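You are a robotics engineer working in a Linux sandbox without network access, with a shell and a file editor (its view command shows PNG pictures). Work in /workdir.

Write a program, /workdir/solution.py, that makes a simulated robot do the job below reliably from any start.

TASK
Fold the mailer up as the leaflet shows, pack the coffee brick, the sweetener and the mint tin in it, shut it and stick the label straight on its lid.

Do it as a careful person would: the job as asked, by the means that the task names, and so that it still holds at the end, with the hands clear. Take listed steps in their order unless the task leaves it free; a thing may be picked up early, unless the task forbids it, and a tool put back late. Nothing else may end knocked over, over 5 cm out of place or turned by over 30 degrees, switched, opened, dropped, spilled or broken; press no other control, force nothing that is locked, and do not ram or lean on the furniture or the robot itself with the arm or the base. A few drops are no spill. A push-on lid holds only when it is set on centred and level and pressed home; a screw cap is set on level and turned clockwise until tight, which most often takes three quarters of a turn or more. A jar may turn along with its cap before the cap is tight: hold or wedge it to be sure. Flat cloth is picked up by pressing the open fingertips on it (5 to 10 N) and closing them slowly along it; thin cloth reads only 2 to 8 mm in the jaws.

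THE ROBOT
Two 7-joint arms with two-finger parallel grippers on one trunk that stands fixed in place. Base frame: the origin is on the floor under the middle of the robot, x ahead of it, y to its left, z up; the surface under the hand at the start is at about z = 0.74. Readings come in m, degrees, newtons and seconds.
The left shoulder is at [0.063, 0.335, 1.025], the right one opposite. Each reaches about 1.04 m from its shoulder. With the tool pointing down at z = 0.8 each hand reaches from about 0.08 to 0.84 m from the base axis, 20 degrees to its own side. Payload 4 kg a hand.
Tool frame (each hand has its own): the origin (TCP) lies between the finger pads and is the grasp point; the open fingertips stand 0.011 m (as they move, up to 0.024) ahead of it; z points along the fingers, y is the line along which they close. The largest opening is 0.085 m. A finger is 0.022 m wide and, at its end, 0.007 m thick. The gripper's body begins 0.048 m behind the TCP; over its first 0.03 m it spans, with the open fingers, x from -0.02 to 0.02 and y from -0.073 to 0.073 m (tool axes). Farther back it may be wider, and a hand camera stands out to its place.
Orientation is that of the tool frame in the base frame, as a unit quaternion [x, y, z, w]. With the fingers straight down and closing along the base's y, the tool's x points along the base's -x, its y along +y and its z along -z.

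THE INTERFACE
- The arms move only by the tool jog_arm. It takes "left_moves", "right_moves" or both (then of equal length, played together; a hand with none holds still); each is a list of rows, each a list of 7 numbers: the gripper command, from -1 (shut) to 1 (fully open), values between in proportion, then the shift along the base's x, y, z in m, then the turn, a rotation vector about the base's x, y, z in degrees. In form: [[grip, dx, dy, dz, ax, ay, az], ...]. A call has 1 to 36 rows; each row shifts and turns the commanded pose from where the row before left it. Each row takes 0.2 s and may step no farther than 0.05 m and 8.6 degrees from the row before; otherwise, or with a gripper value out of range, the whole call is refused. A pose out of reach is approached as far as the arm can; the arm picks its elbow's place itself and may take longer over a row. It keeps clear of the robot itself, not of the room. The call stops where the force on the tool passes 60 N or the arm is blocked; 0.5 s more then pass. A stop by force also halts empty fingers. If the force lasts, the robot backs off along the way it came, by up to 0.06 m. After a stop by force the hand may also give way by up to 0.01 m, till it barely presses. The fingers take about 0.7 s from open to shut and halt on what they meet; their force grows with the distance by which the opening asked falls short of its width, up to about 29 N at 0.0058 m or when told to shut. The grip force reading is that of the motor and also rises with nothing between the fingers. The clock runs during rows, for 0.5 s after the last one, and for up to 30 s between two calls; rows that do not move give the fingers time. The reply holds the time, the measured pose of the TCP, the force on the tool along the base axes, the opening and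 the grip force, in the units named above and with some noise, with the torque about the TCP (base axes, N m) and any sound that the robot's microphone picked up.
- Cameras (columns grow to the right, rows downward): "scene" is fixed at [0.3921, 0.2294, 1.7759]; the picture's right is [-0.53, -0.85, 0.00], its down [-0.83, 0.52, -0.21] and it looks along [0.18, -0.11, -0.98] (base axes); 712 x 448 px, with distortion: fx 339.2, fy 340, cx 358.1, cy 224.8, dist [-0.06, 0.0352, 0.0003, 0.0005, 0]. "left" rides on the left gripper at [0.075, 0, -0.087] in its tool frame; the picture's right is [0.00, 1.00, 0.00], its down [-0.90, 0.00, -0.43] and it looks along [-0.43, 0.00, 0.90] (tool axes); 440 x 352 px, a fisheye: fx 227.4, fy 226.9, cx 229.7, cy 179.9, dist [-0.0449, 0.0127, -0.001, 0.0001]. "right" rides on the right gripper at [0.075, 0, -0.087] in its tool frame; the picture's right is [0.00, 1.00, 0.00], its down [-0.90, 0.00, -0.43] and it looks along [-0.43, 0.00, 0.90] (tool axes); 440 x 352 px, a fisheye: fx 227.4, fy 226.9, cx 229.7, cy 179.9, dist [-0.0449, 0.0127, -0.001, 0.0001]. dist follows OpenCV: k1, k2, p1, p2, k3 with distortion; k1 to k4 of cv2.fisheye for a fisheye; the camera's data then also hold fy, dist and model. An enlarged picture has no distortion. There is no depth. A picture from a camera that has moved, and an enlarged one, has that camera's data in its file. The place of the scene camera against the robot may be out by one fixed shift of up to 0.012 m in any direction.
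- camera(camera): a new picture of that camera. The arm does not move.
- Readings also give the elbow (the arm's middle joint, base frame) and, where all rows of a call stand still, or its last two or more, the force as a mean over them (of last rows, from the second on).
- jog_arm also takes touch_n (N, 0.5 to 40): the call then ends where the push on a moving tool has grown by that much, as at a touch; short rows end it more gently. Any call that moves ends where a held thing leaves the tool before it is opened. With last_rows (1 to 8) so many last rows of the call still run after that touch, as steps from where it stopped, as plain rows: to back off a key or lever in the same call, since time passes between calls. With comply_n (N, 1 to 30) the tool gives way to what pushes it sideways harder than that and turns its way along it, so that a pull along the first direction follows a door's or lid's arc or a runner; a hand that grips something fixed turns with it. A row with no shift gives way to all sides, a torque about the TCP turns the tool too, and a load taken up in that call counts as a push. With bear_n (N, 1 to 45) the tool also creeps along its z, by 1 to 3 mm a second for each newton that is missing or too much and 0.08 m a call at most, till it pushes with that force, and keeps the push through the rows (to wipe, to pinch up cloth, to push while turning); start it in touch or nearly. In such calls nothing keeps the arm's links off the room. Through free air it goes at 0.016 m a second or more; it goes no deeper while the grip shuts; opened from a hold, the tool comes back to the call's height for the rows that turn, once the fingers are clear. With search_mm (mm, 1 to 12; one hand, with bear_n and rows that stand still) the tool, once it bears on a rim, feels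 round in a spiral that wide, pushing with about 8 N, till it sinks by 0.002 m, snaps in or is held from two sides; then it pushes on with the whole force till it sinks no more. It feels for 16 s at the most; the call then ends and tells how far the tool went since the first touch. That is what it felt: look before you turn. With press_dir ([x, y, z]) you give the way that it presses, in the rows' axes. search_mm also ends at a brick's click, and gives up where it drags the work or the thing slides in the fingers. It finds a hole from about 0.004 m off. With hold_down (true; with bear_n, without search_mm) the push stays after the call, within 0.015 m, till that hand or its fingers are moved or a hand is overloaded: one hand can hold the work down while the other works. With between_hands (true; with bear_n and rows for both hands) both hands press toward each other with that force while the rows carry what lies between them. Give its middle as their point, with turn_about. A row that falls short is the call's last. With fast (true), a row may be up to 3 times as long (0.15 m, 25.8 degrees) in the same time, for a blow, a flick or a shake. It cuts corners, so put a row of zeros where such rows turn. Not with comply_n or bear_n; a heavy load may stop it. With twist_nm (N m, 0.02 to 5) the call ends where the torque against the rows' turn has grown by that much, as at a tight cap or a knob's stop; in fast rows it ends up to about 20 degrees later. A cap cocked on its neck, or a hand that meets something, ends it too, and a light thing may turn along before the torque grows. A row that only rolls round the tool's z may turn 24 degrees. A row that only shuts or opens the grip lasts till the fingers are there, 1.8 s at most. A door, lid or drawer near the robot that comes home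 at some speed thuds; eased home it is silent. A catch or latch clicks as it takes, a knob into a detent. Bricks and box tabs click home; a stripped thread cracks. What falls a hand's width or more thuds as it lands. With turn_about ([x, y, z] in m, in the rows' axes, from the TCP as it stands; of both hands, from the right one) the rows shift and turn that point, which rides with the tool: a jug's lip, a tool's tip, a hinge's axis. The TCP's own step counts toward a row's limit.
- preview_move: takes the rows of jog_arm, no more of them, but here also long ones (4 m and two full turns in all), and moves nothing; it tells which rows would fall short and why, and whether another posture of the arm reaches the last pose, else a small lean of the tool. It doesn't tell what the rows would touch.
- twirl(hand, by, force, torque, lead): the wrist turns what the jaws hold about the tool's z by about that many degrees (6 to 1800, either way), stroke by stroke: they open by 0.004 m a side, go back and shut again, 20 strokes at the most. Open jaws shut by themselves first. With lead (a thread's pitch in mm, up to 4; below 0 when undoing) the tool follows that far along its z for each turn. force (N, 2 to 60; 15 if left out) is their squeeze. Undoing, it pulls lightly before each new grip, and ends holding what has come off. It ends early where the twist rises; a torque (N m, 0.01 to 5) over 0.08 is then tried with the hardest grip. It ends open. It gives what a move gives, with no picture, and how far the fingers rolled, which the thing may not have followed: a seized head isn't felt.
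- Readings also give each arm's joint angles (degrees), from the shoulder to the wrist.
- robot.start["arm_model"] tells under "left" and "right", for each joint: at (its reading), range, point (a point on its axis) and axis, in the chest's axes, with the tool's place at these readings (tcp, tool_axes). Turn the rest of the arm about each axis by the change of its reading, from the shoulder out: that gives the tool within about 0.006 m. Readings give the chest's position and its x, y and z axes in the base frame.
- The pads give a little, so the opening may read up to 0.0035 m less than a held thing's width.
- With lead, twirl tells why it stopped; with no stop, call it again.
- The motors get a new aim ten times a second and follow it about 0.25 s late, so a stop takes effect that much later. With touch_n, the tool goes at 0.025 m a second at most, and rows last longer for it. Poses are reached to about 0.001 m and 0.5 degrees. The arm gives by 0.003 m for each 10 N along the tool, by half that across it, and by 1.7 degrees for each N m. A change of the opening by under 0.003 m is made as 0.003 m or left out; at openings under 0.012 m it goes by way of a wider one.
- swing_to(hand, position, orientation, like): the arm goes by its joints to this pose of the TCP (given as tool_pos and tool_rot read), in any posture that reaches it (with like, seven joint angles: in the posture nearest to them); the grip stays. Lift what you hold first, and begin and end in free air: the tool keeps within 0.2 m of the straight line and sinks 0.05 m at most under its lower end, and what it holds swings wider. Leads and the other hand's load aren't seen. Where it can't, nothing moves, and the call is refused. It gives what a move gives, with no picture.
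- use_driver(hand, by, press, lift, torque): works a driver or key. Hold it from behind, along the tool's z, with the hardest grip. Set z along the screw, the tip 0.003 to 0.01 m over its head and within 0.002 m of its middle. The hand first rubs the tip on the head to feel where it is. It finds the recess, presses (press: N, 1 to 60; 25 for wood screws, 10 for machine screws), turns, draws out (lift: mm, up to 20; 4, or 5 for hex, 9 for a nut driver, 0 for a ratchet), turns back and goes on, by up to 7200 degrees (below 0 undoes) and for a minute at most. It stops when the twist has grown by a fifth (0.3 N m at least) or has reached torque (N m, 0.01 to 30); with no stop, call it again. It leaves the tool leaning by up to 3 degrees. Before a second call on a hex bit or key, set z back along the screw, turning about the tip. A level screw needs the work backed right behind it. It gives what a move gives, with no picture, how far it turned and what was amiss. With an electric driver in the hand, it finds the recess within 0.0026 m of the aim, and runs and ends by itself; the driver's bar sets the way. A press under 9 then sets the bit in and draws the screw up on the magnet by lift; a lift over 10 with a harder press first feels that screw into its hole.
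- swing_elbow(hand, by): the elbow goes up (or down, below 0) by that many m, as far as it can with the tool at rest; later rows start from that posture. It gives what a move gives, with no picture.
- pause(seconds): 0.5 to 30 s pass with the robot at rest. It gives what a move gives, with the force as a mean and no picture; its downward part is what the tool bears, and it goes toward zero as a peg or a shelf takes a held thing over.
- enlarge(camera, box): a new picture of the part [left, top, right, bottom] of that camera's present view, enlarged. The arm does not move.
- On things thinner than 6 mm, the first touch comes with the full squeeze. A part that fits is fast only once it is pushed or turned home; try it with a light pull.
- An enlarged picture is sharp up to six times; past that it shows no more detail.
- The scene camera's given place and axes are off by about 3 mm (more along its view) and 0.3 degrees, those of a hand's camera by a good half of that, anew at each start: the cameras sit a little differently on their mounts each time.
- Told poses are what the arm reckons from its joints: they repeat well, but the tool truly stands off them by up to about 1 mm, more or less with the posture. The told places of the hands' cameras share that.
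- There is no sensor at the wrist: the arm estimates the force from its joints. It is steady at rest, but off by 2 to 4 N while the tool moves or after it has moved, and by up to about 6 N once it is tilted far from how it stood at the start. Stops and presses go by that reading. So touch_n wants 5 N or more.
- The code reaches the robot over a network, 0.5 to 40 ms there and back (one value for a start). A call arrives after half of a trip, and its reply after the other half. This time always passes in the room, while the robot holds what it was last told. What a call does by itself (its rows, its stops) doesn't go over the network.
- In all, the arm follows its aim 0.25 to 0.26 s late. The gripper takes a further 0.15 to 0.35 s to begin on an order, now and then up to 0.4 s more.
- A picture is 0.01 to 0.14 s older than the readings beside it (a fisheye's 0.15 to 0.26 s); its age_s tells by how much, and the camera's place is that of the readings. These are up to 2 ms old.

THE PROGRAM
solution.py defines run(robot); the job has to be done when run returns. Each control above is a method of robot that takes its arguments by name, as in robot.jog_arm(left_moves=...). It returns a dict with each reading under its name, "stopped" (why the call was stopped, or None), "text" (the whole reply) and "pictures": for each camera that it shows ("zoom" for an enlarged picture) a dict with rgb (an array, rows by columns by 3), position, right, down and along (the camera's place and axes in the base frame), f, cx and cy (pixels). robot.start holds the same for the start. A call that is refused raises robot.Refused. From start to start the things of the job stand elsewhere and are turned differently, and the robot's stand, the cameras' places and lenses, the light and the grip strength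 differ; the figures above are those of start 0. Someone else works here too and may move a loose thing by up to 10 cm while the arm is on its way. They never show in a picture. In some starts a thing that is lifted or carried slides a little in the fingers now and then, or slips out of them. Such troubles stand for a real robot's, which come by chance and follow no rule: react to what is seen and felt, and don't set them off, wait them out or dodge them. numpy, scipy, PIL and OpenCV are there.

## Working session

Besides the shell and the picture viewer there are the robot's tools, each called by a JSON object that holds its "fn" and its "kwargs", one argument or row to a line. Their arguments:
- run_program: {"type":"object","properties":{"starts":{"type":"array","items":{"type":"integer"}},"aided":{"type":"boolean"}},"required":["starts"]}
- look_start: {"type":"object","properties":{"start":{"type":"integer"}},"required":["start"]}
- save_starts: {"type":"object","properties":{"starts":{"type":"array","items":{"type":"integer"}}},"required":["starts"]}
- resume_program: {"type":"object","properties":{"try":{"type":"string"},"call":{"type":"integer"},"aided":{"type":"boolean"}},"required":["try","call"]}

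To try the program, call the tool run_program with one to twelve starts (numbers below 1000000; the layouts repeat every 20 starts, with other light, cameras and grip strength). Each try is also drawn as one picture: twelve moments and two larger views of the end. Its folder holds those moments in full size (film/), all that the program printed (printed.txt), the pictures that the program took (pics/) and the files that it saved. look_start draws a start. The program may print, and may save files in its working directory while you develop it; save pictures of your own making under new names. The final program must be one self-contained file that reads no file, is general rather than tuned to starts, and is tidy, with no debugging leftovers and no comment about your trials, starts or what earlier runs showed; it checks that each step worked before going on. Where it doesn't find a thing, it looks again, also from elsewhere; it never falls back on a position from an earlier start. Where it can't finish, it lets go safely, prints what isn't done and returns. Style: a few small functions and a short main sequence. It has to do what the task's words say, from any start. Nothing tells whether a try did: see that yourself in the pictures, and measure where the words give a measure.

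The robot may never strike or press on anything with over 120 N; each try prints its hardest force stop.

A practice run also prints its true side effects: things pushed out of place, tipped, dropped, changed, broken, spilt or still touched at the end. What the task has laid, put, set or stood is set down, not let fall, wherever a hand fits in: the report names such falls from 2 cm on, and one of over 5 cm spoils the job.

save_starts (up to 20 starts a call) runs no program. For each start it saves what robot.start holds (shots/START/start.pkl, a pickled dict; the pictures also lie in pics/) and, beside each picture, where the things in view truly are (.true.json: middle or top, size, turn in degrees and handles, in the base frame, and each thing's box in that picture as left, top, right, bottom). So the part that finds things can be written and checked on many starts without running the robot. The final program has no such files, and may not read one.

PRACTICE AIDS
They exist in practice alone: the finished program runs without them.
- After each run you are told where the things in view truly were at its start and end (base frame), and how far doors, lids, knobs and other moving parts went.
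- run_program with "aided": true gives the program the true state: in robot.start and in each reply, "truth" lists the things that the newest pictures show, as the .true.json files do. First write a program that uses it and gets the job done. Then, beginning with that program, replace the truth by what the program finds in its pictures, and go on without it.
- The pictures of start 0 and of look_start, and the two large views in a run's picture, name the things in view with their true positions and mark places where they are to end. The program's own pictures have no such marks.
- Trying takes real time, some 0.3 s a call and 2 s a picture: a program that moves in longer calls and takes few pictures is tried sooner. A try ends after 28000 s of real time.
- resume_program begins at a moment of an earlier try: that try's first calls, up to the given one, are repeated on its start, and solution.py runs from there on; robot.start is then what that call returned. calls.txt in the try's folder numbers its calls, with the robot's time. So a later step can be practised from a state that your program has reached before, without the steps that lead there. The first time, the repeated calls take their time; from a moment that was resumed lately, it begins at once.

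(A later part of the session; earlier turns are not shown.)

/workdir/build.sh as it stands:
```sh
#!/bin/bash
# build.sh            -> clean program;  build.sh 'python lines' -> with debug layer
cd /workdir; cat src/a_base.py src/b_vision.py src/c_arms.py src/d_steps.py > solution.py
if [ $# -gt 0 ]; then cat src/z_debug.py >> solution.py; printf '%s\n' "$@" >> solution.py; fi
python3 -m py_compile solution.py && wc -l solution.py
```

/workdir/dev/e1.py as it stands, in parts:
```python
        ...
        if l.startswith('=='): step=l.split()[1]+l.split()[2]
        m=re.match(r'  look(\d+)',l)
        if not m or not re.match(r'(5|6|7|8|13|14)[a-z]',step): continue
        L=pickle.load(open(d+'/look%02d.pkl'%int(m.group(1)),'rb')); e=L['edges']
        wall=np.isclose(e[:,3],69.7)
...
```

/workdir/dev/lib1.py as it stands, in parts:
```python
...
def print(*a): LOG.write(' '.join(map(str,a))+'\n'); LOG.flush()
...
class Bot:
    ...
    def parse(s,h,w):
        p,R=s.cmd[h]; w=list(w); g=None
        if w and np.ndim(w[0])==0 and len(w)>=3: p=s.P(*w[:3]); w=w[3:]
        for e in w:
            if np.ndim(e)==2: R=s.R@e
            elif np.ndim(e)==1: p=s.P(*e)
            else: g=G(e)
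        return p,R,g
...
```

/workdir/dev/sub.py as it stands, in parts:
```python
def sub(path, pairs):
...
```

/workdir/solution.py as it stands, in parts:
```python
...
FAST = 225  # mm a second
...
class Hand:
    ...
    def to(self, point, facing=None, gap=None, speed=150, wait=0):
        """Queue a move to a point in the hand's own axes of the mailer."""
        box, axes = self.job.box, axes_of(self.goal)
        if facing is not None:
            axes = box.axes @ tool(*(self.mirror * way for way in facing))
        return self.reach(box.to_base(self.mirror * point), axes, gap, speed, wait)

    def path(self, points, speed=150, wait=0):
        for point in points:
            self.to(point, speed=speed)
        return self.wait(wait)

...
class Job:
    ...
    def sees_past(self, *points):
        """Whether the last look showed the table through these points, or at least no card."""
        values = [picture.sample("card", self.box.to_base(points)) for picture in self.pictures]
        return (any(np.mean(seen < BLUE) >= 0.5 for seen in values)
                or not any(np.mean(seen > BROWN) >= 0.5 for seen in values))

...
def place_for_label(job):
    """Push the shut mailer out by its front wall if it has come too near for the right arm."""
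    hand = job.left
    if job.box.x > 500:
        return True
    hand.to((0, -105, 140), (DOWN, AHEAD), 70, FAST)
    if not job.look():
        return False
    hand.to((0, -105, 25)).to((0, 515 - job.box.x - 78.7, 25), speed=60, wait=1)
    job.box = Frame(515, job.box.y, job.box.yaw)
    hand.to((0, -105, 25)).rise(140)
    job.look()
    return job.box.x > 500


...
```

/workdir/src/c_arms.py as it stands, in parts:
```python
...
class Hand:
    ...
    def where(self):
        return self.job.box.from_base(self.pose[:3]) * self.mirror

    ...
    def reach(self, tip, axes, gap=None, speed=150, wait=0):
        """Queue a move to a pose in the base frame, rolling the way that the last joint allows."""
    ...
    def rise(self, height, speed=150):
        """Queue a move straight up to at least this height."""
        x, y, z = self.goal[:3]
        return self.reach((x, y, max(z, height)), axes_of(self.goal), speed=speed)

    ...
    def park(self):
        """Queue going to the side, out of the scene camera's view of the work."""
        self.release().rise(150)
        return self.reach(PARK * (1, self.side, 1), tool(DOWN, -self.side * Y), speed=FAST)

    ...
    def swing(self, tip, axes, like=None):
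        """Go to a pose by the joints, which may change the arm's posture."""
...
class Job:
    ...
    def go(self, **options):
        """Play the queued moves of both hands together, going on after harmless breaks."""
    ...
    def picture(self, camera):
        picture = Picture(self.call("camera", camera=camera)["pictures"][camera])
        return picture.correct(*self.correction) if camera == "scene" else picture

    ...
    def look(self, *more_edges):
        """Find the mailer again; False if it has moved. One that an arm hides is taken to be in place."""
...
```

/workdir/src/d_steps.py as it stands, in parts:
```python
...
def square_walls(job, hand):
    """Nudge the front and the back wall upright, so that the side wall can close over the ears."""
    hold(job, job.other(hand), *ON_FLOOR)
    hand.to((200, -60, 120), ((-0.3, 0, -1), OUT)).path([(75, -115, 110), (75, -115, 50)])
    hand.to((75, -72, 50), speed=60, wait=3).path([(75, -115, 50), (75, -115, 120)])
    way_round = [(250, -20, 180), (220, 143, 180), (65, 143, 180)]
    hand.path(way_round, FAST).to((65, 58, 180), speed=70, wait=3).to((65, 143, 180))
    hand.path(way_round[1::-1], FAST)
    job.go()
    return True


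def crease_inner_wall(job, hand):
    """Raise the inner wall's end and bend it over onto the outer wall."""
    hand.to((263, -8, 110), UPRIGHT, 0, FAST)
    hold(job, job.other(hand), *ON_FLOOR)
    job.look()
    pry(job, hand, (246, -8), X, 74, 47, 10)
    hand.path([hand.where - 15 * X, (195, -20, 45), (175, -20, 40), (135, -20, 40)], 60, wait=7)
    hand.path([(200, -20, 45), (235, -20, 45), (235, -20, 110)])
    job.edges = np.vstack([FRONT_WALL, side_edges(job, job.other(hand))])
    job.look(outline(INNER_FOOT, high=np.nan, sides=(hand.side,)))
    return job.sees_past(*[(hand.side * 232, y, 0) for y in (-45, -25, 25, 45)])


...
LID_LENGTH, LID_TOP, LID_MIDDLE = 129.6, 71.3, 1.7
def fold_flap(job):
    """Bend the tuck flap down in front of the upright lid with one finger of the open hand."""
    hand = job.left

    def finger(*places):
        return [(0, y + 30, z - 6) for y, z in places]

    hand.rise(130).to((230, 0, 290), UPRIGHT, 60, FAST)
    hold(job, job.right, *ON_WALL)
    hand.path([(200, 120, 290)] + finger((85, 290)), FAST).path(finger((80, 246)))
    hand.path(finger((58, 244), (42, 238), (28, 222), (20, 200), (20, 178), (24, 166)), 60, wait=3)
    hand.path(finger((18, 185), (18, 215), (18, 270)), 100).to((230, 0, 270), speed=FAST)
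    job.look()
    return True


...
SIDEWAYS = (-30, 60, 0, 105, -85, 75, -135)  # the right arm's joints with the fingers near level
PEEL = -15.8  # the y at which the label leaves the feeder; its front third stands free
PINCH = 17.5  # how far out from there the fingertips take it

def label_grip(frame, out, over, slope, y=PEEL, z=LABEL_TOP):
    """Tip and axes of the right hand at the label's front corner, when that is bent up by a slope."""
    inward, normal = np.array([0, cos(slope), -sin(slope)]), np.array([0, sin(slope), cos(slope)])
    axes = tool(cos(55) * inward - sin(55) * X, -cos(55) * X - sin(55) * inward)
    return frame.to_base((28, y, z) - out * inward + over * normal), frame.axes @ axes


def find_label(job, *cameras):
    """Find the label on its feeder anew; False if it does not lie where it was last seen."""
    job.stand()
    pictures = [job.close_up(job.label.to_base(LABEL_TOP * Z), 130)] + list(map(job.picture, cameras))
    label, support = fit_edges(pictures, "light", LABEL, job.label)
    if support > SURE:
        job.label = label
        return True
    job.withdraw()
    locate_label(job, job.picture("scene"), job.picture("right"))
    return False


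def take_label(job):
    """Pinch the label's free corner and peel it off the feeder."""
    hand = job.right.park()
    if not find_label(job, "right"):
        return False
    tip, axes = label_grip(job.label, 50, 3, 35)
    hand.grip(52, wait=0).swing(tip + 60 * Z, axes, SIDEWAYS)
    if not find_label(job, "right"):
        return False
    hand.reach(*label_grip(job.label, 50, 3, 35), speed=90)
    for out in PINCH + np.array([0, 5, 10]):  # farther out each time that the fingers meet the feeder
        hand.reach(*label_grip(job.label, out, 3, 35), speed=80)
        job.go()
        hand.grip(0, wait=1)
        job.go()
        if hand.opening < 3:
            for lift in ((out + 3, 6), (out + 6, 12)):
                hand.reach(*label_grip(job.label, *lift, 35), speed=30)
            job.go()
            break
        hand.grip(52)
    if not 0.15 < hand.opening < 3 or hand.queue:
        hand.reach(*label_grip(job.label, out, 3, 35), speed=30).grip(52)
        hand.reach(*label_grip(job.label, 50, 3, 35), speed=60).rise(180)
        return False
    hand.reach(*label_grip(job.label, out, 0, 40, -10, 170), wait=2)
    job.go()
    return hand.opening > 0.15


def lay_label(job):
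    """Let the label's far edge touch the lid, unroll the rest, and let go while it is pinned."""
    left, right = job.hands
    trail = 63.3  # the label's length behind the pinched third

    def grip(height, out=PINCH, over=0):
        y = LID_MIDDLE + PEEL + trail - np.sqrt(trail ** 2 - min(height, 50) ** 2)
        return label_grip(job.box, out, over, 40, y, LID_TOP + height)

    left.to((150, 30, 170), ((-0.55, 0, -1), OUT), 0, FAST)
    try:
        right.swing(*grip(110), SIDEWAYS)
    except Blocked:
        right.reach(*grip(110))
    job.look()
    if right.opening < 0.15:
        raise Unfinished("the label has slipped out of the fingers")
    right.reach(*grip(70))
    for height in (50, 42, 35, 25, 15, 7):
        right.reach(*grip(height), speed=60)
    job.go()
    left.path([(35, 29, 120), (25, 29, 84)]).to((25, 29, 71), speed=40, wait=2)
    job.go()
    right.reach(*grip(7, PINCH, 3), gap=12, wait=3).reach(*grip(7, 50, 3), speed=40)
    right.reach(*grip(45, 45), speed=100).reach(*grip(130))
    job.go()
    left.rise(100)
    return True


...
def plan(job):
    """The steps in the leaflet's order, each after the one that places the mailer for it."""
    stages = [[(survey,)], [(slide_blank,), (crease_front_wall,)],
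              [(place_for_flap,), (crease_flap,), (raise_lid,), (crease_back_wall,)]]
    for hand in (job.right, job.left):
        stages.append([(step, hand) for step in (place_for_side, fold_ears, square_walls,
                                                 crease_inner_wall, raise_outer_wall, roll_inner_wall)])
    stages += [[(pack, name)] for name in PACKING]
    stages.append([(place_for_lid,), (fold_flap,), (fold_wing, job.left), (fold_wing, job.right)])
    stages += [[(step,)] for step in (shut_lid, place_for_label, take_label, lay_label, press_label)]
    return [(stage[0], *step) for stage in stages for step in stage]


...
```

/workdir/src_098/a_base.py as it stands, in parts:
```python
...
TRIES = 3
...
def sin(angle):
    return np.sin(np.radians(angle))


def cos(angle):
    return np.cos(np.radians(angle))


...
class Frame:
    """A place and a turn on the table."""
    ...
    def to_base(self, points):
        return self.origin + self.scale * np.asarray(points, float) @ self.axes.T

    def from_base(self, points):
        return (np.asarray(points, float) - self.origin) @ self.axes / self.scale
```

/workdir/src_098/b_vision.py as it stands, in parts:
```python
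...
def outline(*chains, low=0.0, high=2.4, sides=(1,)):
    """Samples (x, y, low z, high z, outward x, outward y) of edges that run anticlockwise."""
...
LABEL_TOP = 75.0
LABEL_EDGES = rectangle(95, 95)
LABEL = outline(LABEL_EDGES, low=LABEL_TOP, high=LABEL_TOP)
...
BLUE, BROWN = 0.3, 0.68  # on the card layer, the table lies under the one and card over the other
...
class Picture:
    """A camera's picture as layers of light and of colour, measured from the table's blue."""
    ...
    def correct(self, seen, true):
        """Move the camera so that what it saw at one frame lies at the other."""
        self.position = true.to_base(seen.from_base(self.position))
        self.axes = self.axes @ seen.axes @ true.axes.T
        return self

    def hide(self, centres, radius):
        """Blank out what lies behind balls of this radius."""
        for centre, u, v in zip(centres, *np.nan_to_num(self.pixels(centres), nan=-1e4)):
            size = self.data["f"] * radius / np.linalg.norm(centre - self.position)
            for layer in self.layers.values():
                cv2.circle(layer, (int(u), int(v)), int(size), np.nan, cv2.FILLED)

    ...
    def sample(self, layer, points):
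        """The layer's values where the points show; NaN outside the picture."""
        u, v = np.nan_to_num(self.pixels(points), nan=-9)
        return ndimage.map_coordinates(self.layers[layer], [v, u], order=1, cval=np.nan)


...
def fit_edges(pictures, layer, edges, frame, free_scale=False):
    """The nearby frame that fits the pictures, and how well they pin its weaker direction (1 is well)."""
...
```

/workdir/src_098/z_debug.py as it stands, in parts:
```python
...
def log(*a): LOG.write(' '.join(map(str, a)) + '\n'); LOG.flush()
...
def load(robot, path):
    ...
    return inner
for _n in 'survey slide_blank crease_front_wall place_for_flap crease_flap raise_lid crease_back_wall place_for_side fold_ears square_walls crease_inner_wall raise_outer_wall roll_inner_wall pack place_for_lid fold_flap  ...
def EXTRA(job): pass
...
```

View /tmp/a.png

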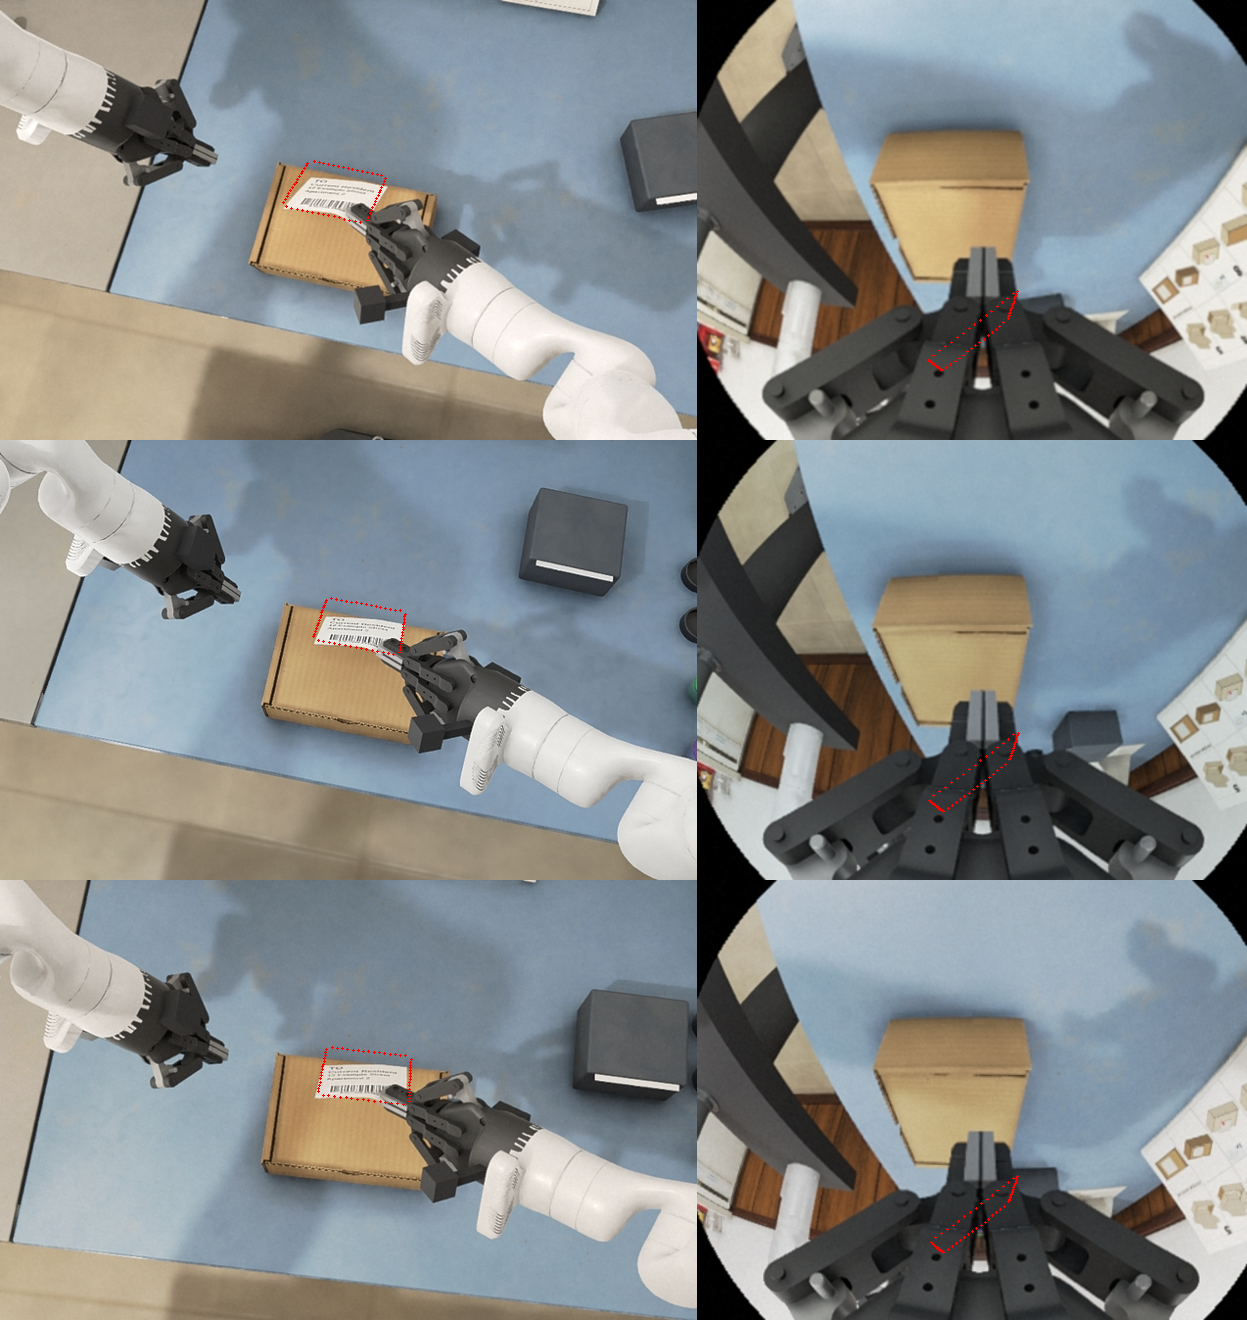

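```bash
cd /workdir && export OMP_NUM_THREADS=1 OPENBLAS_NUM_THREADS=1; cat > dev/held2.py <<'E'
import sys,glob,pickle,numpy as np
exec(''.join(open('/workdir/src/'+n).read() for n in ('a_base.py','b_vision.py','c_arms.py','d_steps.py')))
def ld(f):
    L=pickle.load(open(f,'rb')); P=[Picture(x) for x in L['pics']]; P[0].correct(*[Frame(*c) for c in L['corr']]); return Frame(*L['box']),P
D=[]
for d in sorted(sum([glob.glob(f'/workdir/runs/{a}_start*') for a in ('098','099','102')],[])):
    if 'END' not in open(d+'/log.txt').read(): continue
    f=sorted(glob.glob(d+'/look*.pkl')); box,P=ld(f[-1]); lab,q=fit_edges(P,'light',outline(LABEL_EDGES,low=71.3,high=71.3),box)
    D.append((d[-3:],np.r_[box.from_base(lab.origin)[:2],lab.yaw-box.yaw],*ld(f[-2])))
y0=LID_MIDDLE+PEEL+63.3-np.sqrt(63.3**2-50**2)
def shape(s0,s1,which):
    e=LABEL.copy(); t=e[:,1]-PEEL
    y=np.where(t<0,t*cos(s0),t*cos(s1)); z=np.where(t<0,-t*sin(s0),-t*sin(s1))
    e[:,1]=y0+y; e[:,2]=e[:,3]=LID_TOP+110+z
    keep={'all':~((LABEL[:,0]>0)&(LABEL[:,1]<0)),'far':(LABEL[:,1]>0),'sides':(LABEL[:,5]==0)&~((LABEL[:,0]>0)&(LABEL[:,1]<0))|(LABEL[:,5]>0)}[which]
    return e[keep]
F=np.array([d[1] for d in D])
for s0,s1 in ((40,55),(30,60),(30,65)):
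  for which in ('all','far','sides'):
    R=[]
    for n,fin,box,P in D:
        f,q=fit_edges(P[:1],'light',shape(s0,s1,which),box); c=np.array([0,y0,0])
        R.append(np.r_[(box.from_base(f.to_base(c))-c)[:2],f.yaw-box.yaw,q])
    R=np.array(R)
    print(s0,s1,which,'mean',R.mean(0).round(1),'sd',R.std(0).round(1),'final sd',F.std(0).round(1),'resid sd',(F-R[:,:3]).std(0).round(1),'corr',[round(np.corrcoef(F[:,i],R[:,i])[0,1],2) for i in range(3)])
    if (s1,which)==(60,'far'): print([(d[0],round(f,1),round(r,1)) for d,f,r in zip(D,F[:,2].tolist(),R[:,2].tolist())])
E
python3 dev/held2.py
```

```text
40 55 all mean [1.8 1.6 2.8 0.7] sd [2.8 1.6 0.9 0.2] final sd [2.  2.3 1.1] resid sd [3.5 2.1 1.4] corr [np.float64(-0.05), np.float64(0.48), np.float64(-0.03)]
40 55 far mean [3.1 1.  4.5 1. ] sd [2.2 1.7 0.6 0.1] final sd [2.  2.3 1.1] resid sd [3.  2.1 1.3] corr [np.float64(-0.02), np.float64(0.47), np.float64(-0.14)]
40 55 sides mean [2.1 1.1 3.6 0.9] sd [2.8 1.6 1.1 0.1] final sd [2.  2.3 1.1] resid sd [3.6 2.1 1.7] corr [np.float64(-0.05), np.float64(0.5), np.float64(-0.11)]
30 60 all mean [1.7 6.8 4.  0.7] sd [3.4 1.6 0.9 0.2] final sd [2.  2.3 1.1] resid sd [3.6 2.3 1.3] corr [np.float64(0.19), np.float64(0.39), np.float64(0.09)]
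30 60 far mean [3.1 6.6 4.8 0.9] sd [2.3 1.7 0.6 0.2] final sd [2.  2.3 1.1] resid sd [3.1 2.2 1.3] corr [np.float64(-0.05), np.float64(0.42), np.float64(-0.17)]
[('100', 0.6, 4.7), ('101', -0.1, 5.2), ('102', -0.5, 4.7), ('103', -0.6, 5.5), ('105', 0.6, 4.4), ('106', -1.3, 3.5), ('107', 0.0, 4.7), ('108', 0.5, 5.3), ('109', 0.5, 4.5), ('110', -1.1, 5.0), ('111', -1.6, 4.6), ('112', -3.3, 5.4), ('115', -1.2, 4.1), ('116', -1.4, 5.7), ('117', 0.2, 4.8), ('118', 0.4, 4.7), ('119', -1.4, 5.8), ('120', -0.8, 4.3), ('121', -0.1, 4.3), ('124', -0.9, 3.7), ('129', -0.9, 5.3), ('114', -3.5, 4.9)]
30 60 sides mean [1.8 6.5 4.2 0.9] sd [3.3 1.7 1.  0.2] final sd [2.  2.3 1.1] resid sd [3.5 2.2 1.6] corr [np.float64(0.19), np.float64(0.42), np.float64(-0.11)]
30 65 all mean [1.5 9.7 2.2 0.4] sd [3.1 2.1 2.8 0.2] final sd [2.  2.3 1.1] resid sd [3.5 3.2 3.2] corr [np.float64(0.11), np.float64(-0.03), np.float64(-0.16)]
30 65 far mean [ 2.  10.6  3.4  0.7] sd [2.6 4.  2.4 0.3] final sd [2.  2.3 1.1] resid sd [3.1 4.3 2.7] corr [np.float64(0.12), np.float64(0.13), np.float64(-0.13)]
30 65 sides mean [ 1.3 10.7  3.1  0.7] sd [3.4 4.1 2.5 0.3] final sd [2.  2.3 1.1] resid sd [3.7 4.3 3. ] corr [np.float64(0.13), np.float64(0.23), np.float64(-0.23)]
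```

```bash
cd /workdir && export OMP_NUM_THREADS=1 OPENBLAS_NUM_THREADS=1; python3 - <<'E'
exec(open('dev/sub.py').read())
s=open('src/d_steps.py').read()
a=s.index('def take_label(job):'); b=s.index('def lay_label(job):')
s=s[:a]+'''def pinch_label(job):
    """Shut the fingers on the label's corner, farther out each time that they meet the feeder too."""
    hand = job.right
    for _ in range(TRIES):
        hand.reach(*label_grip(job.label, PINCH, 3), speed=80)
        job.go()
        hand.grip(0, wait=0)
        job.go()
        if hand.opening < 3:
            return
        hand.grip(52)
        job.label = Frame(*job.label.to_base(-5 * Y)[:2], job.label.yaw)


def take_label(job):
    """Pinch the label's free corner and peel it off the feeder."""
    hand = job.right.park()
    if not find_label(job):
        return False
    tip, axes = label_grip(job.label, 50, 3)
    hand.grip(52, wait=0).turn_sideways(tip + 60 * Z, axes)
    if not find_label(job):
        return False
    hand.reach(*label_grip(job.label, 50, 3), speed=90)
    pinch_label(job)
    for out, over in ((PINCH + 3, 6), (PINCH + 6, 12)):
        hand.reach(*label_grip(job.label, out, over), speed=30)
    job.go()
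    if not 0.15 < hand.opening < 3:
        hand.reach(*label_grip(job.label, PINCH, 3), speed=30).grip(52)
        hand.reach(*label_grip(job.label, 50, 3), speed=60).rise(180)
        return False
    hand.reach(*label_grip(job.label, PINCH, 0, 40, -10, 170), wait=2)
    job.go()
    return hand.opening > 0.15


'''+s[b:]
s=s.replace("hand.grip(52, wait=0).turn_sideways(tip + 60 * Z, axes)","turn_sideways(hand.grip(52, wait=0), tip + 60 * Z, axes)")
open('src/d_steps.py','w').write(s)
sub('d_steps.py',[
("def label_grip(frame, out, over, slope, y=PEEL, z=LABEL_TOP):","def label_grip(frame, out, over, slope=35, y=PEEL, z=LABEL_TOP):"),
("""def find_label(job, *cameras):
""","""def turn_sideways(hand, tip, axes):
    \"\"\"Swing into the posture for the label; where the arm finds no such way, go straight.\"\"\"
    try:
        hand.swing(tip, axes, SIDEWAYS)
    except Blocked:
        hand.reach(tip, axes)


def find_label(job):
"""),
("130)] + list(map(job.picture, cameras))","130), job.picture(\"right\")]"),
("""    try:
        right.swing(*grip(110), SIDEWAYS)
    except Blocked:
        right.reach(*grip(110))
""","""    turn_sideways(right, *grip(110))
"""),
])
E
cat > dev/flap.py <<'E'
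import sys,glob,pickle,re,numpy as np
exec(''.join(open('/workdir/src/'+n).read() for n in ('a_base.py','b_vision.py','c_arms.py')))
for d in sorted(sum([glob.glob(f'/workdir/runs/{a}_start*') for a in ('098','099')],[])):
    t=open(d+'/log.txt').read()
    if '== 24' not in t: continue
    k=int(re.findall(r'look(\d+)',t[t.index('== 23'):t.index('== 24')])[-1])
    L=pickle.load(open(d+'/look%02d.pkl'%k,'rb')); P=[Picture(x) for x in L['pics']]; P[0].correct(*[Frame(*c) for c in L['corr']])
    for a in L['arms']: P[0].hide(a,65)
    box=Frame(*L['box']); pts=[(x,66.5,250) for x in (-50,-20,20,50)]
    V=[p.sample('card',box.to_base(pts)) for p in P]
    print(d[-3:],k,any(np.mean(v<BLUE)>=.5 for v in V) or not any(np.mean(v>BROWN)>=.5 for v in V),*[v.round(1) for v in V])
E
python3 dev/flap.py
```

```text
100 30 True [0.  0.1 0.1 0.1] [0.6 0.6 0.6 0.6] [nan nan nan nan]
101 33 True [0.1 0.1 0.1 0.1] [0.6 0.6 0.6 0.6] [nan nan nan nan]
102 30 True [0.  0.  0.1 0.1] [0.8 0.8 0.8 0.8] [nan nan nan nan]
103 30 True [0.1 0.1 0.1 0.1] [0.7 0.7 0.7 0.7] [nan nan nan nan]
105 30 True [0.1 0.1 0.1 0.1] [0.6 0.6 0.6 0.6] [nan nan nan nan]
106 37 True [0.2 0.1 0.2 0.1] [0.6 0.6 0.6 0.6] [nan nan nan nan]
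107 29 True [0.  0.  0.1 0. ] [0.6 0.6 0.6 0.6] [nan nan nan nan]
108 32 True [0.1 0.1 0.1 0.1] [0.6 0.8 0.8 0.7] [nan nan nan nan]
109 34 True [0.1 0.  0.  0. ] [0.5 0.5 0.5 0.5] [nan nan nan nan]
110 30 True [0.1 0.1 0.1 0.1] [0.7 0.6 0.6 nan] [nan nan nan nan]
111 33 True [0.1 0.1 0.1 0.1] [0.5 0.8 0.9 0.9] [nan nan nan nan]
112 32 True [0.3 0.  0.1 0. ] [0.6 0.6 0.6 0.6] [nan nan nan nan]
113 35 True [0.1 0.1 0.1 0.1] [0.7 0.6 0.6 0.6] [nan nan nan nan]
114 35 True [0.  0.1 0.1 0.1] [0.6 0.6 0.6 0.6] [nan nan nan nan]
115 34 True [0.1 0.2 0.2 0.2] [0.8 0.8 0.8 0.8] [nan nan nan nan]
116 33 True [0.1 0.3 0.1 0.1] [0.5 0.5 0.5 0.5] [nan nan nan nan]
117 33 True [0.1 0.1 0.1 0.1] [0.5 0.6 0.6 0.6] [nan nan nan nan]
118 33 True [0.  0.1 0.1 0.1] [0.6 0.9 0.8 0.9] [nan nan nan nan]
119 33 True [0.  0.1 0.1 0.1] [0.9 0.9 0.9 0.9] [nan nan nan nan]
120 33 True [0.  0.2 0.1 0.1] [0.5 0.5 0.4 0.5] [nan nan nan nan]
121 32 True [0.1 0.1 0.  0.1] [0.5 0.6 0.5 0.5] [nan nan nan nan]
124 39 True [0.1 0.1 0.1 0.1] [0.6 0.6 0.6 0.7] [nan nan nan nan]
129 35 True [ 0.1  0.  -0.   0. ] [0.7 0.7 0.7 0.7] [nan nan nan nan]
```

```bash
cd /workdir && python3 - <<'E'
exec(open('dev/sub.py').read())
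sub('d_steps.py',[
("""    hand.path(way_round[1::-1], FAST)
    job.go()
    return True
""","""    hand.path(way_round[1::-1], FAST)
    job.go()
"""),
("""    \"\"\"Raise the inner wall's end and bend it over onto the outer wall.\"\"\"
""","""    \"\"\"Raise the inner wall's end and bend it over onto the outer wall.\"\"\"
    square_walls(job, hand)
"""),
("""        stages.append([(step, hand) for step in (place_for_side, fold_ears, square_walls,
                                                 crease_inner_wall, raise_outer_wall, roll_inner_wall)])
""","""        side = place_for_side, fold_ears, crease_inner_wall, raise_outer_wall, roll_inner_wall
        stages.append([(step, hand) for step in side])
"""),
(""".to((230, 0, 270), speed=FAST)
    job.look()
    return True
""",""".to((230, 0, 270), speed=FAST)
    job.look()
    return job.sees_past(*[(x, 66.5, 250) for x in (-50, -20, 20, 50)])
"""),
])
E
sed -i 's/ fold_ears square_walls crease/ fold_ears crease/' src/z_debug.py
./build.sh; awk 'length>108{print FILENAME": "FNR": "length}' solution.py; python3 - <<'E'
import ast,re
s=open('/workdir/solution.py').read(); t=ast.parse(s)
names=set()
for n in ast.walk(t):
    if isinstance(n,(ast.FunctionDef,ast.ClassDef)): names.add(n.name)
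    if isinstance(n,ast.Name) and isinstance(n.ctx,ast.Store): names.add(n.id)
    if isinstance(n,ast.Attribute) and isinstance(n.ctx,ast.Store): names.add(n.attr)
    if isinstance(n,ast.arg): names.add(n.arg)
print([n for n in names if len(re.findall(r'\b'+n+r'\b',s))<2])
print([n.name for n in ast.walk(t) if isinstance(n,ast.FunctionDef) and not ast.get_docstring(n)])
E
grep -n "steps\|square_walls\|range(" dev/dd.sh dev/dry*.py 2>/dev/null | head; cat dev/dd.sh
```

```text
1560 solution.py
[]
['sin', 'cos', 'wrap', 'bearing', 'unit', 'turn', 'grid', 'rectangle', 'axes_of', 'lies_at', 'pinches_card', 'place_for_flap', 'place_for_side', 'place_for_lid', 'stand_aside', 'run', '__init__', 'to_base', 'from_base', '__init__', 'pixels', 'feeder_fit', '__init__', 'reading', 'opening', 'pose', 'where', 'goal', 'steps', 'path', 'wait', 'grip', '__init__', 'other', 'call', 'picture', 'depths', 'cost', 'cage', 'swing_up', 'sweep', 'straddle', 'finger', 'push', 'move', 'lower', 'tuck', 'grip']
dev/dry.py:2:for f in ('a_base','b_vision','c_arms','d_steps'): exec(open(f'/workdir/src/{f}.py').read())
dev/dry.py:35:for s in map(int,sys.argv[1:]) if sys.argv[1:] else range(20):
dev/dry2.py:2:for f in ('a_base','b_vision','c_arms','d_steps'): exec(open(f'/workdir/src/{f}.py').read())
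dev/dry2.py:36:        for _ in range(150):
dev/dry2.py:54:for s in map(int,sys.argv[1:]) if sys.argv[1:] else range(20):
#!/bin/bash
cd /workdir; export OMP_NUM_THREADS=1 OPENBLAS_NUM_THREADS=1
python3 dev/dry2.py 0 1 2 3 4 5 6 7 8 9 > /tmp/d1 2>&1 &
python3 dev/dry2.py 10 11 12 13 14 15 16 17 18 19 > /tmp/d2 2>&1; wait
cat /tmp/d1 /tmp/d2 | sed 's/swing:take_label[^ ]*//; s/swing:lay_label[^ ]*//; s/fold_ears/fe/g; s/roll_inner_wall/roll/g; s/place_for_side/pfs/g; s/swing://g; s/fold_wing/fw/g' | paste - - | sed 's/[ \t]\+/ /g' | cut -d' ' -f${1:-1-} | cut -c1-240
```

```bash
cd /workdir && ./build.sh "RESUME='/workdir/runs/099_start114/state%02d.pkl'; FIRST=29
def run(robot):
    job = load(robot, RESUME % 29); S['k']=27
    print(place_for_label(job), job.box.x, job.box.y, job.box.yaw)" && sed -i 's/job.box.x > 500/job.box.x > 530/; s/515 - job.box.x/545 - job.box.x/; s/Frame(515, /Frame(545, /' solution.py && grep -c "545\|> 530" solution.py
```

```text
1680 solution.py
4
```

{"fn": "resume_program", "kwargs": {
  "try": "099_start114",
  "call": 327
}}

```text
start 114: the program ran to its end; ended at 685 s after 8 calls; force stops 0; side effects: parcel label is still touched; picture: runs/103_start114/film.png
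truly, at the start (base frame, m): mailer middle [0.535, -0.013, 0.741], turned -98.0 degrees; coffee brick middle [0.692, 0.211, 0.751], turned 171.0 degrees; mailer inside top [0.538, -0.013, 0.743], turned -98.0 degrees; sweetener middle [0.598, 0.31, 0.75], turned -71.0 degrees; mint tin middle [0.791, 0.166, 0.75], turned -62.0 degrees; label middle [0.656, -0.392, 0.815], turned -70.0 degrees; mailer left inner wall middle [0.563, 0.199, 0.741], turned to 0.0 degrees (shut 90.0, open 0.0); mailer left wall top middle [0.558, 0.162, 0.741], turned to 0.0 degrees (shut 90.0, open 0.0); mailer left front ear middle [0.453, 0.129, 0.741], turned to -0.0 degrees (shut 90.0, open 0.0); mailer left outer wall middle [0.553, 0.124, 0.741], turned to 0.0 degrees (shut 90.0, open 0.0); mailer right front ear middle [0.418, -0.128, 0.741], turned to -0.0 degrees (shut 90.0, open 0.0); mailer right outer wall middle [0.516, -0.149, 0.741], turned to 0.0 degrees (shut 90.0, open 0.0); mailer right wall top middle [0.511, -0.187, 0.741], turned to 0.0 degrees (shut 90.0, open 0.0); mailer right inner wall middle [0.506, -0.224, 0.741], turned to 0.0 degrees (shut 90.0, open 0.0); mailer left back ear middle [0.651, 0.103, 0.741], turned to 0.0 degrees (shut 90.0, open 0.0); mailer front wall middle [0.435, 0.001, 0.741], turned to 0.0 degrees (shut 90.0, open 0.0)
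truly, at the end (base frame, m): label middle [0.653, -0.394, 0.896], turned -66.0 degrees; mailer front wall middle [0.478, 0.031, 0.776], turned to 89.3 degrees (shut 90.0, open 0.0); mailer tuck flap middle [0.481, 0.031, 0.775], turned to 88.7 degrees (shut 90.0, open 0.0); mailer lid middle [0.545, 0.032, 0.808], turned to 90.9 degrees (shut 90.0, open 0.0); mailer left wall top middle [0.544, 0.132, 0.81], turned to 92.0 degrees (shut 90.0, open 0.0); label feeder middle [0.689, -0.38, 0.777], turned -70.0 degrees; mailer right wall top middle [0.546, -0.068, 0.81], turned to 90.8 degrees (shut 90.0, open 0.0); mailer left lid wing middle [0.544, 0.124, 0.782], turned to 89.3 degrees (shut 90.0, open 0.0); mailer right lid wing middle [0.546, -0.06, 0.782], turned to 89.2 degrees (shut 90.0, open 0.0); mailer left inner wall middle [0.544, 0.128, 0.776], turned to 87.4 degrees (shut 90.0, open 0.0); green coffee capsule middle [0.58, -0.52, 0.762], turned -23.0 degrees; mailer right inner wall middle [0.546, -0.064, 0.776], turned to 88.6 degrees (shut 90.0, open 0.0); mailer left outer wall middle [0.543, 0.136, 0.776], turned to 89.6 degrees (shut 90.0, open 0.0); mailer right outer wall middle [0.546, -0.071, 0.776], turned to 89.6 degrees (shut 90.0, open 0.0); mailer back wall middle [0.61, 0.033, 0.776], turned to 91.1 degrees (shut 90.0, open 0.0); pod tier middle [0.71, -0.55, 0.755], turned -90.0 degrees
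truly, parts that move: mailer left inner wall turns from 90 (shut) to 0 (open) degrees: 0 at the start, 0 to 87.4 on the way, 87.4 at the end; mailer left wall top turns from 90 (shut) to 0 (open) degrees: 0 at the start, 0 to 92.1 on the way, 92 at the end; mailer left front ear turns from 90 (shut) to 0 (open) degrees: -0 at the start, -0 to -0 on the way, -0 at the end; mailer left outer wall turns from 90 (shut) to 0 (open) degrees: 0 at the start, 0 to 89.6 on the way, 89.6 at the end; mailer right front ear turns from 90 (shut) to 0 (open) degrees: -0 at the start, -0 to -0 on the way, -0 at the end; mailer right outer wall turns from 90 (shut) to 0 (open) degrees: 0 at the start, 0 to 89.6 on the way, 89.6 at the end; mailer right wall top turns from 90 (shut) to 0 (open) degrees: 0 at the start, 0 to 90.8 on the way, 90.8 at the end; mailer right inner wall turns from 90 (shut) to 0 (open) degrees: 0 at the start, 0 to 88.6 on the way, 88.6 at the end
True 544.7474160725092 33.007821422262836 -89.00805821540226
```

```bash
cd /workdir && rm -rf src_099 && cp -r src src_099 && ./build.sh 'LAST=99'; df -h /workdir | tail -1
```

```text
1677 solution.py
/dev/vda        252G   11G   71G  13% /
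```

{"fn": "run_program", "kwargs": {
  "starts": [113,122,123,125,126,127,128,130,131,132,133,134]
}}

```text
start 113: the program ran to its end; ended at 682 s after 333 calls; force stops 0; side effects: none; picture: runs/104_start113/film.png
truly, at the start (base frame, m): mailer middle [0.376, 0.137, 0.741], turned -121.0 degrees; coffee brick middle [0.3, 0.373, 0.751], turned -34.0 degrees; mailer inside top [0.38, 0.135, 0.743], turned -121.0 degrees; sweetener middle [0.622, 0.335, 0.75], turned 10.0 degrees; mint tin middle [0.608, 0.256, 0.75], turned -82.0 degrees; label middle [0.518, -0.301, 0.815], turned -65.0 degrees; mill crank middle [0.555, 0.723, 0.758], turned -90.0 degrees; domed thumb nut middle [0.685, 0.665, 0.748], turned -90.0 degrees; mailer left inner wall middle [0.487, 0.319, 0.741], turned to 0.0 degrees (shut 90.0, open 0.0); shaft bridge middle [0.625, 0.73, 0.747], turned -90.0 degrees; mailer right back ear middle [0.394, -0.026, 0.741], turned to 0.0 degrees (shut 90.0, open 0.0); mailer right outer wall middle [0.305, 0.019, 0.741], turned to 0.0 degrees (shut 90.0, open 0.0); mailer right wall top middle [0.285, -0.013, 0.741], turned to 0.0 degrees (shut 90.0, open 0.0); mailer left wall top middle [0.468, 0.287, 0.741], turned to 0.0 degrees (shut 90.0, open 0.0); mailer right inner wall middle [0.266, -0.045, 0.741], turned to 0.0 degrees (shut 90.0, open 0.0); mailer right lid wing middle [0.487, -0.068, 0.741], turned to 0.0 degrees (shut 90.0, open 0.0)
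truly, at the end (base frame, m): label middle [0.52, 0.017, 0.81], turned -89.0 degrees; green coffee capsule middle [0.43, -0.42, 0.762], turned -23.0 degrees; purple coffee capsule middle [0.345, -0.42, 0.762], turned -90.0 degrees; purple coffee capsule middle [0.43, -0.505, 0.762], turned 4.0 degrees; green coffee capsule middle [0.345, -0.505, 0.762], turned 71.0 degrees; label feeder middle [0.551, -0.287, 0.777], turned -65.0 degrees; pod tier middle [0.56, -0.45, 0.755], turned -90.0 degrees; spacer sleeve middle [0.355, -0.59, 0.756], turned -90.0 degrees; mailer left wall top middle [0.513, 0.117, 0.81], turned to 91.5 degrees (shut 90.0, open 0.0); mailer left outer wall middle [0.513, 0.12, 0.776], turned to 89.6 degrees (shut 90.0, open 0.0); pod tower base middle [0.495, -0.625, 0.799], turned -90.0 degrees; mailer left lid wing middle [0.514, 0.109, 0.782], turned to 89.2 degrees (shut 90.0, open 0.0); mailer left inner wall middle [0.513, 0.113, 0.776], turned to 87.9 degrees (shut 90.0, open 0.0); tower knob middle [0.355, -0.66, 0.761], turned -90.0 degrees; mailer right wall top middle [0.518, -0.083, 0.811], turned to 89.9 degrees (shut 90.0, open 0.0); mailer right outer wall middle [0.518, -0.087, 0.776], turned to 89.6 degrees (shut 90.0, open 0.0)
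truly, parts that move: mailer left inner wall turns from 90 (shut) to 0 (open) degrees: 0 at the start, 0 to 124.3 on the way, 87.9 at the end; mailer right back ear turns from 90 (shut) to 0 (open) degrees: 0 at the start, -21.7 to 108.4 on the way, 89.6 at the end; mailer right outer wall turns from 90 (shut) to 0 (open) degrees: 0 at the start, 0 to 90.4 on the way, 89.6 at the end; mailer right wall top turns from 90 (shut) to 0 (open) degrees: 0 at the start, -0.1 to 93.1 on the way, 89.9 at the end; mailer left wall top turns from 90 (shut) to 0 (open) degrees: 0 at the start, -0.6 to 94.1 on the way, 91.5 at the end; mailer right inner wall turns from 90 (shut) to 0 (open) degrees: 0 at the start, -0.1 to 121.4 on the way, 89.5 at the end; mailer right lid wing turns from 90 (shut) to 0 (open) degrees: 0 at the start, -1.4 to 105.3 on the way, 89.3 at the end; mailer left front ear turns from 90 (shut) to 0 (open) degrees: -0 at the start, -32.5 to 165.1 on the way, 89.6 at the end

start 122: the program ran to its end; ended at 627 s after 311 calls; force stops 0; side effects: none; picture: runs/104_start122/film.png
truly, at the start (base frame, m): mailer middle [0.445, -0.063, 0.741], turned -80.0 degrees; coffee brick middle [0.381, 0.233, 0.751], turned -73.0 degrees; mailer inside top [0.449, -0.063, 0.743], turned -80.0 degrees; sweetener middle [0.478, 0.256, 0.75], turned 18.0 degrees; mint tin middle [0.58, 0.189, 0.75], turned -108.0 degrees; label middle [0.611, -0.319, 0.815], turned -100.0 degrees; mailer right back ear middle [0.566, -0.174, 0.741], turned to 0.0 degrees (shut 90.0, open 0.0); mailer right outer wall middle [0.469, -0.199, 0.741], turned to 0.0 degrees (shut 90.0, open 0.0); mailer right wall top middle [0.476, -0.236, 0.741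], turned to 0.0 degrees (shut 90.0, open 0.0); mailer back wall middle [0.544, -0.045, 0.741], turned to -0.0 degrees (shut 90.0, open 0.0); mailer right inner wall middle [0.483, -0.273, 0.741], turned to 0.0 degrees (shut 90.0, open 0.0); mailer right lid wing middle [0.664, -0.144, 0.741], turned to 0.0 degrees (shut 90.0, open 0.0); mailer right front ear middle [0.37, -0.209, 0.741], turned to -0.0 degrees (shut 90.0, open 0.0); label feeder middle [0.646, -0.325, 0.777], turned -100.0 degrees; mailer lid middle [0.642, -0.028, 0.741], turned to -0.0 degrees (shut 90.0, open 0.0); mailer front wall middle [0.346, -0.081, 0.741], turned to 0.0 degrees (shut 90.0, open 0.0)
truly, at the end (base frame, m): mailer middle [0.509, 0.033, 0.741], turned -90.0 degrees; label middle [0.508, 0.032, 0.81], turned -90.0 degrees; purple coffee capsule middle [0.445, -0.52, 0.762], turned -90.0 degrees; green coffee capsule middle [0.53, -0.52, 0.762], turned -23.0 degrees; mailer left wall top middle [0.509, 0.134, 0.81], turned to 91.0 degrees (shut 90.0, open 0.0); green coffee capsule middle [0.445, -0.605, 0.762], turned 71.0 degrees; label feeder middle [0.646, -0.325, 0.777], turned -100.0 degrees; mailer left outer wall middle [0.509, 0.137, 0.776], turned to 89.6 degrees (shut 90.0, open 0.0); purple coffee capsule middle [0.53, -0.605, 0.762], turned 4.0 degrees; mailer left lid wing middle [0.509, 0.126, 0.782], turned to 89.2 degrees (shut 90.0, open 0.0); mailer left inner wall middle [0.509, 0.13, 0.776], turned to 88.4 degrees (shut 90.0, open 0.0); mailer right wall top middle [0.51, -0.067, 0.81], turned to 90.6 degrees (shut 90.0, open 0.0); mailer right outer wall middle [0.51, -0.07, 0.776], turned to 89.6 degrees (shut 90.0, open 0.0); spacer sleeve middle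 [0.455, -0.69, 0.756], turned -90.0 degrees; mailer right lid wing middle [0.511, -0.059, 0.782], turned to 89.2 degrees (shut 90.0, open 0.0); mailer right inner wall middle [0.51, -0.063, 0.776], turned to 88.8 degrees (shut 90.0, open 0.0)
truly, parts that move: mailer right back ear turns from 90 (shut) to 0 (open) degrees: 0 at the start, -24.5 to 107 on the way, 89.6 at the end; mailer right outer wall turns from 90 (shut) to 0 (open) degrees: 0 at the start, 0 to 90.4 on the way, 89.6 at the end; mailer right wall top turns from 90 (shut) to 0 (open) degrees: 0 at the start, 0 to 94.1 on the way, 90.6 at the end; mailer back wall turns from 90 (shut) to 0 (open) degrees: -0 at the start, -0.1 to 147.9 on the way, 90.5 at the end; mailer right inner wall turns from 90 (shut) to 0 (open) degrees: 0 at the start, 0 to 124 on the way, 88.8 at the end; mailer right lid wing turns from 90 (shut) to 0 (open) degrees: 0 at the start, -1.4 to 101.6 on the way, 89.2 at the end; mailer right front ear turns from 90 (shut) to 0 (open) degrees: -0 at the start, -28.8 to 158.9 on the way, 89.6 at the end; mailer lid turns from 90 (shut) to 0 (open) degrees: -0 at the start, -1.3 to 91.5 on the way, 91.5 at the end

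start 123: the program ran to its end; ended at 633 s after 311 calls; force stops 0; side effects: none; picture: runs/104_start123/film.png
truly, at the start (base frame, m): mailer middle [0.381, 0.104, 0.741], turned -130.0 degrees; coffee brick middle [0.311, 0.345, 0.751], turned 108.0 degrees; mailer inside top [0.384, 0.102, 0.743], turned -130.0 degrees; sweetener middle [0.412, 0.373, 0.75], turned -45.0 degrees; mint tin middle [0.686, 0.294, 0.75], turned -86.0 degrees; label middle [0.481, -0.273, 0.815], turned -75.0 degrees; mailer right lid wing middle [0.459, -0.116, 0.741], turned to 0.0 degrees (shut 90.0, open 0.0); mailer lid middle [0.534, -0.025, 0.741], turned to -0.0 degrees (shut 90.0, open 0.0); mailer right back ear middle [0.374, -0.059, 0.741], turned to 0.0 degrees (shut 90.0, open 0.0); mailer back wall middle [0.458, 0.039, 0.741], turned to -0.0 degrees (shut 90.0, open 0.0); mill crank middle [0.555, 0.723, 0.758], turned -90.0 degrees; mailer tuck flap middle [0.608, -0.086, 0.741], turned to -0.0 degrees (shut 90.0, open 0.0); mailer right outer wall middle [0.292, -0.001, 0.741], turned to 0.0 degrees (shut 90.0, open 0.0); label feeder middle [0.516, -0.264, 0.777], turned -75.0 degrees; mailer left lid wing middle [0.611, 0.065, 0.741], turned to 0.0 degrees (shut 90.0, open 0.0); mailer right wall top middle [0.268, -0.03, 0.741], turned to 0.0 degrees (shut 90.0, open 0.0)
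truly, at the end (base frame, m): label middle [0.514, 0.027, 0.81], turned -90.0 degrees; green coffee capsule middle [0.43, -0.42, 0.762], turned -23.0 degrees; purple coffee capsule middle [0.345, -0.42, 0.762], turned -90.0 degrees; purple coffee capsule middle [0.43, -0.505, 0.762], turned 4.0 degrees; green coffee capsule middle [0.345, -0.505, 0.762], turned 71.0 degrees; label feeder middle [0.516, -0.264, 0.777], turned -75.0 degrees; pod tier middle [0.56, -0.45, 0.755], turned -90.0 degrees; spacer sleeve middle [0.355, -0.59, 0.756], turned -90.0 degrees; mailer left wall top middle [0.51, 0.131, 0.81], turned to 92.3 degrees (shut 90.0, open 0.0); mailer left front ear middle [0.473, 0.131, 0.775], turned to 89.6 degrees (shut 90.0, open 0.0); mailer left outer wall middle [0.51, 0.134, 0.776], turned to 89.6 degrees (shut 90.0, open 0.0); mailer left lid wing middle [0.511, 0.123, 0.782], turned to 89.2 degrees (shut 90.0, open 0.0); mailer left inner wall middle [0.51, 0.127, 0.776], turned to 87.1 degrees (shut 90.0, open 0.0); pod tower base middle [0.495, -0.625, 0.799], turned -90.0 degrees; tower knob middle [0.355, -0.66, 0.761], turned -90.0 degrees; mailer right wall top middle [0.511, -0.069, 0.811], turned to 84.2 degrees (shut 90.0, open 0.0)
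truly, parts that move: mailer right lid wing turns from 90 (shut) to 0 (open) degrees: 0 at the start, -1.4 to 102.6 on the way, 89.3 at the end; mailer lid turns from 90 (shut) to 0 (open) degrees: -0 at the start, -1.2 to 91.5 on the way, 91.5 at the end; mailer right back ear turns from 90 (shut) to 0 (open) degrees: 0 at the start, -21.5 to 108.8 on the way, 89.6 at the end; mailer back wall turns from 90 (shut) to 0 (open) degrees: -0 at the start, -0.1 to 146.7 on the way, 90.5 at the end; mailer tuck flap turns from 90 (shut) to 0 (open) degrees: -0 at the start, -9.9 to 103.5 on the way, 88.1 at the end; mailer right outer wall turns from 90 (shut) to 0 (open) degrees: 0 at the start, 0 to 90.4 on the way, 89.6 at the end; mailer left lid wing turns from 90 (shut) to 0 (open) degrees: 0 at the start, -1.4 to 101.6 on the way, 89.2 at the end; mailer right wall top turns from 90 (shut) to 0 (open) degrees: 0 at the start, 0 to 87.5 on the way, 84.2 at the end

start 125: the program ran to its end; ended at 198 s after 118 calls; force stops 0; side effects: parcel flap is still touched; parcel left dust is still touched; picture: runs/104_start125/film.png
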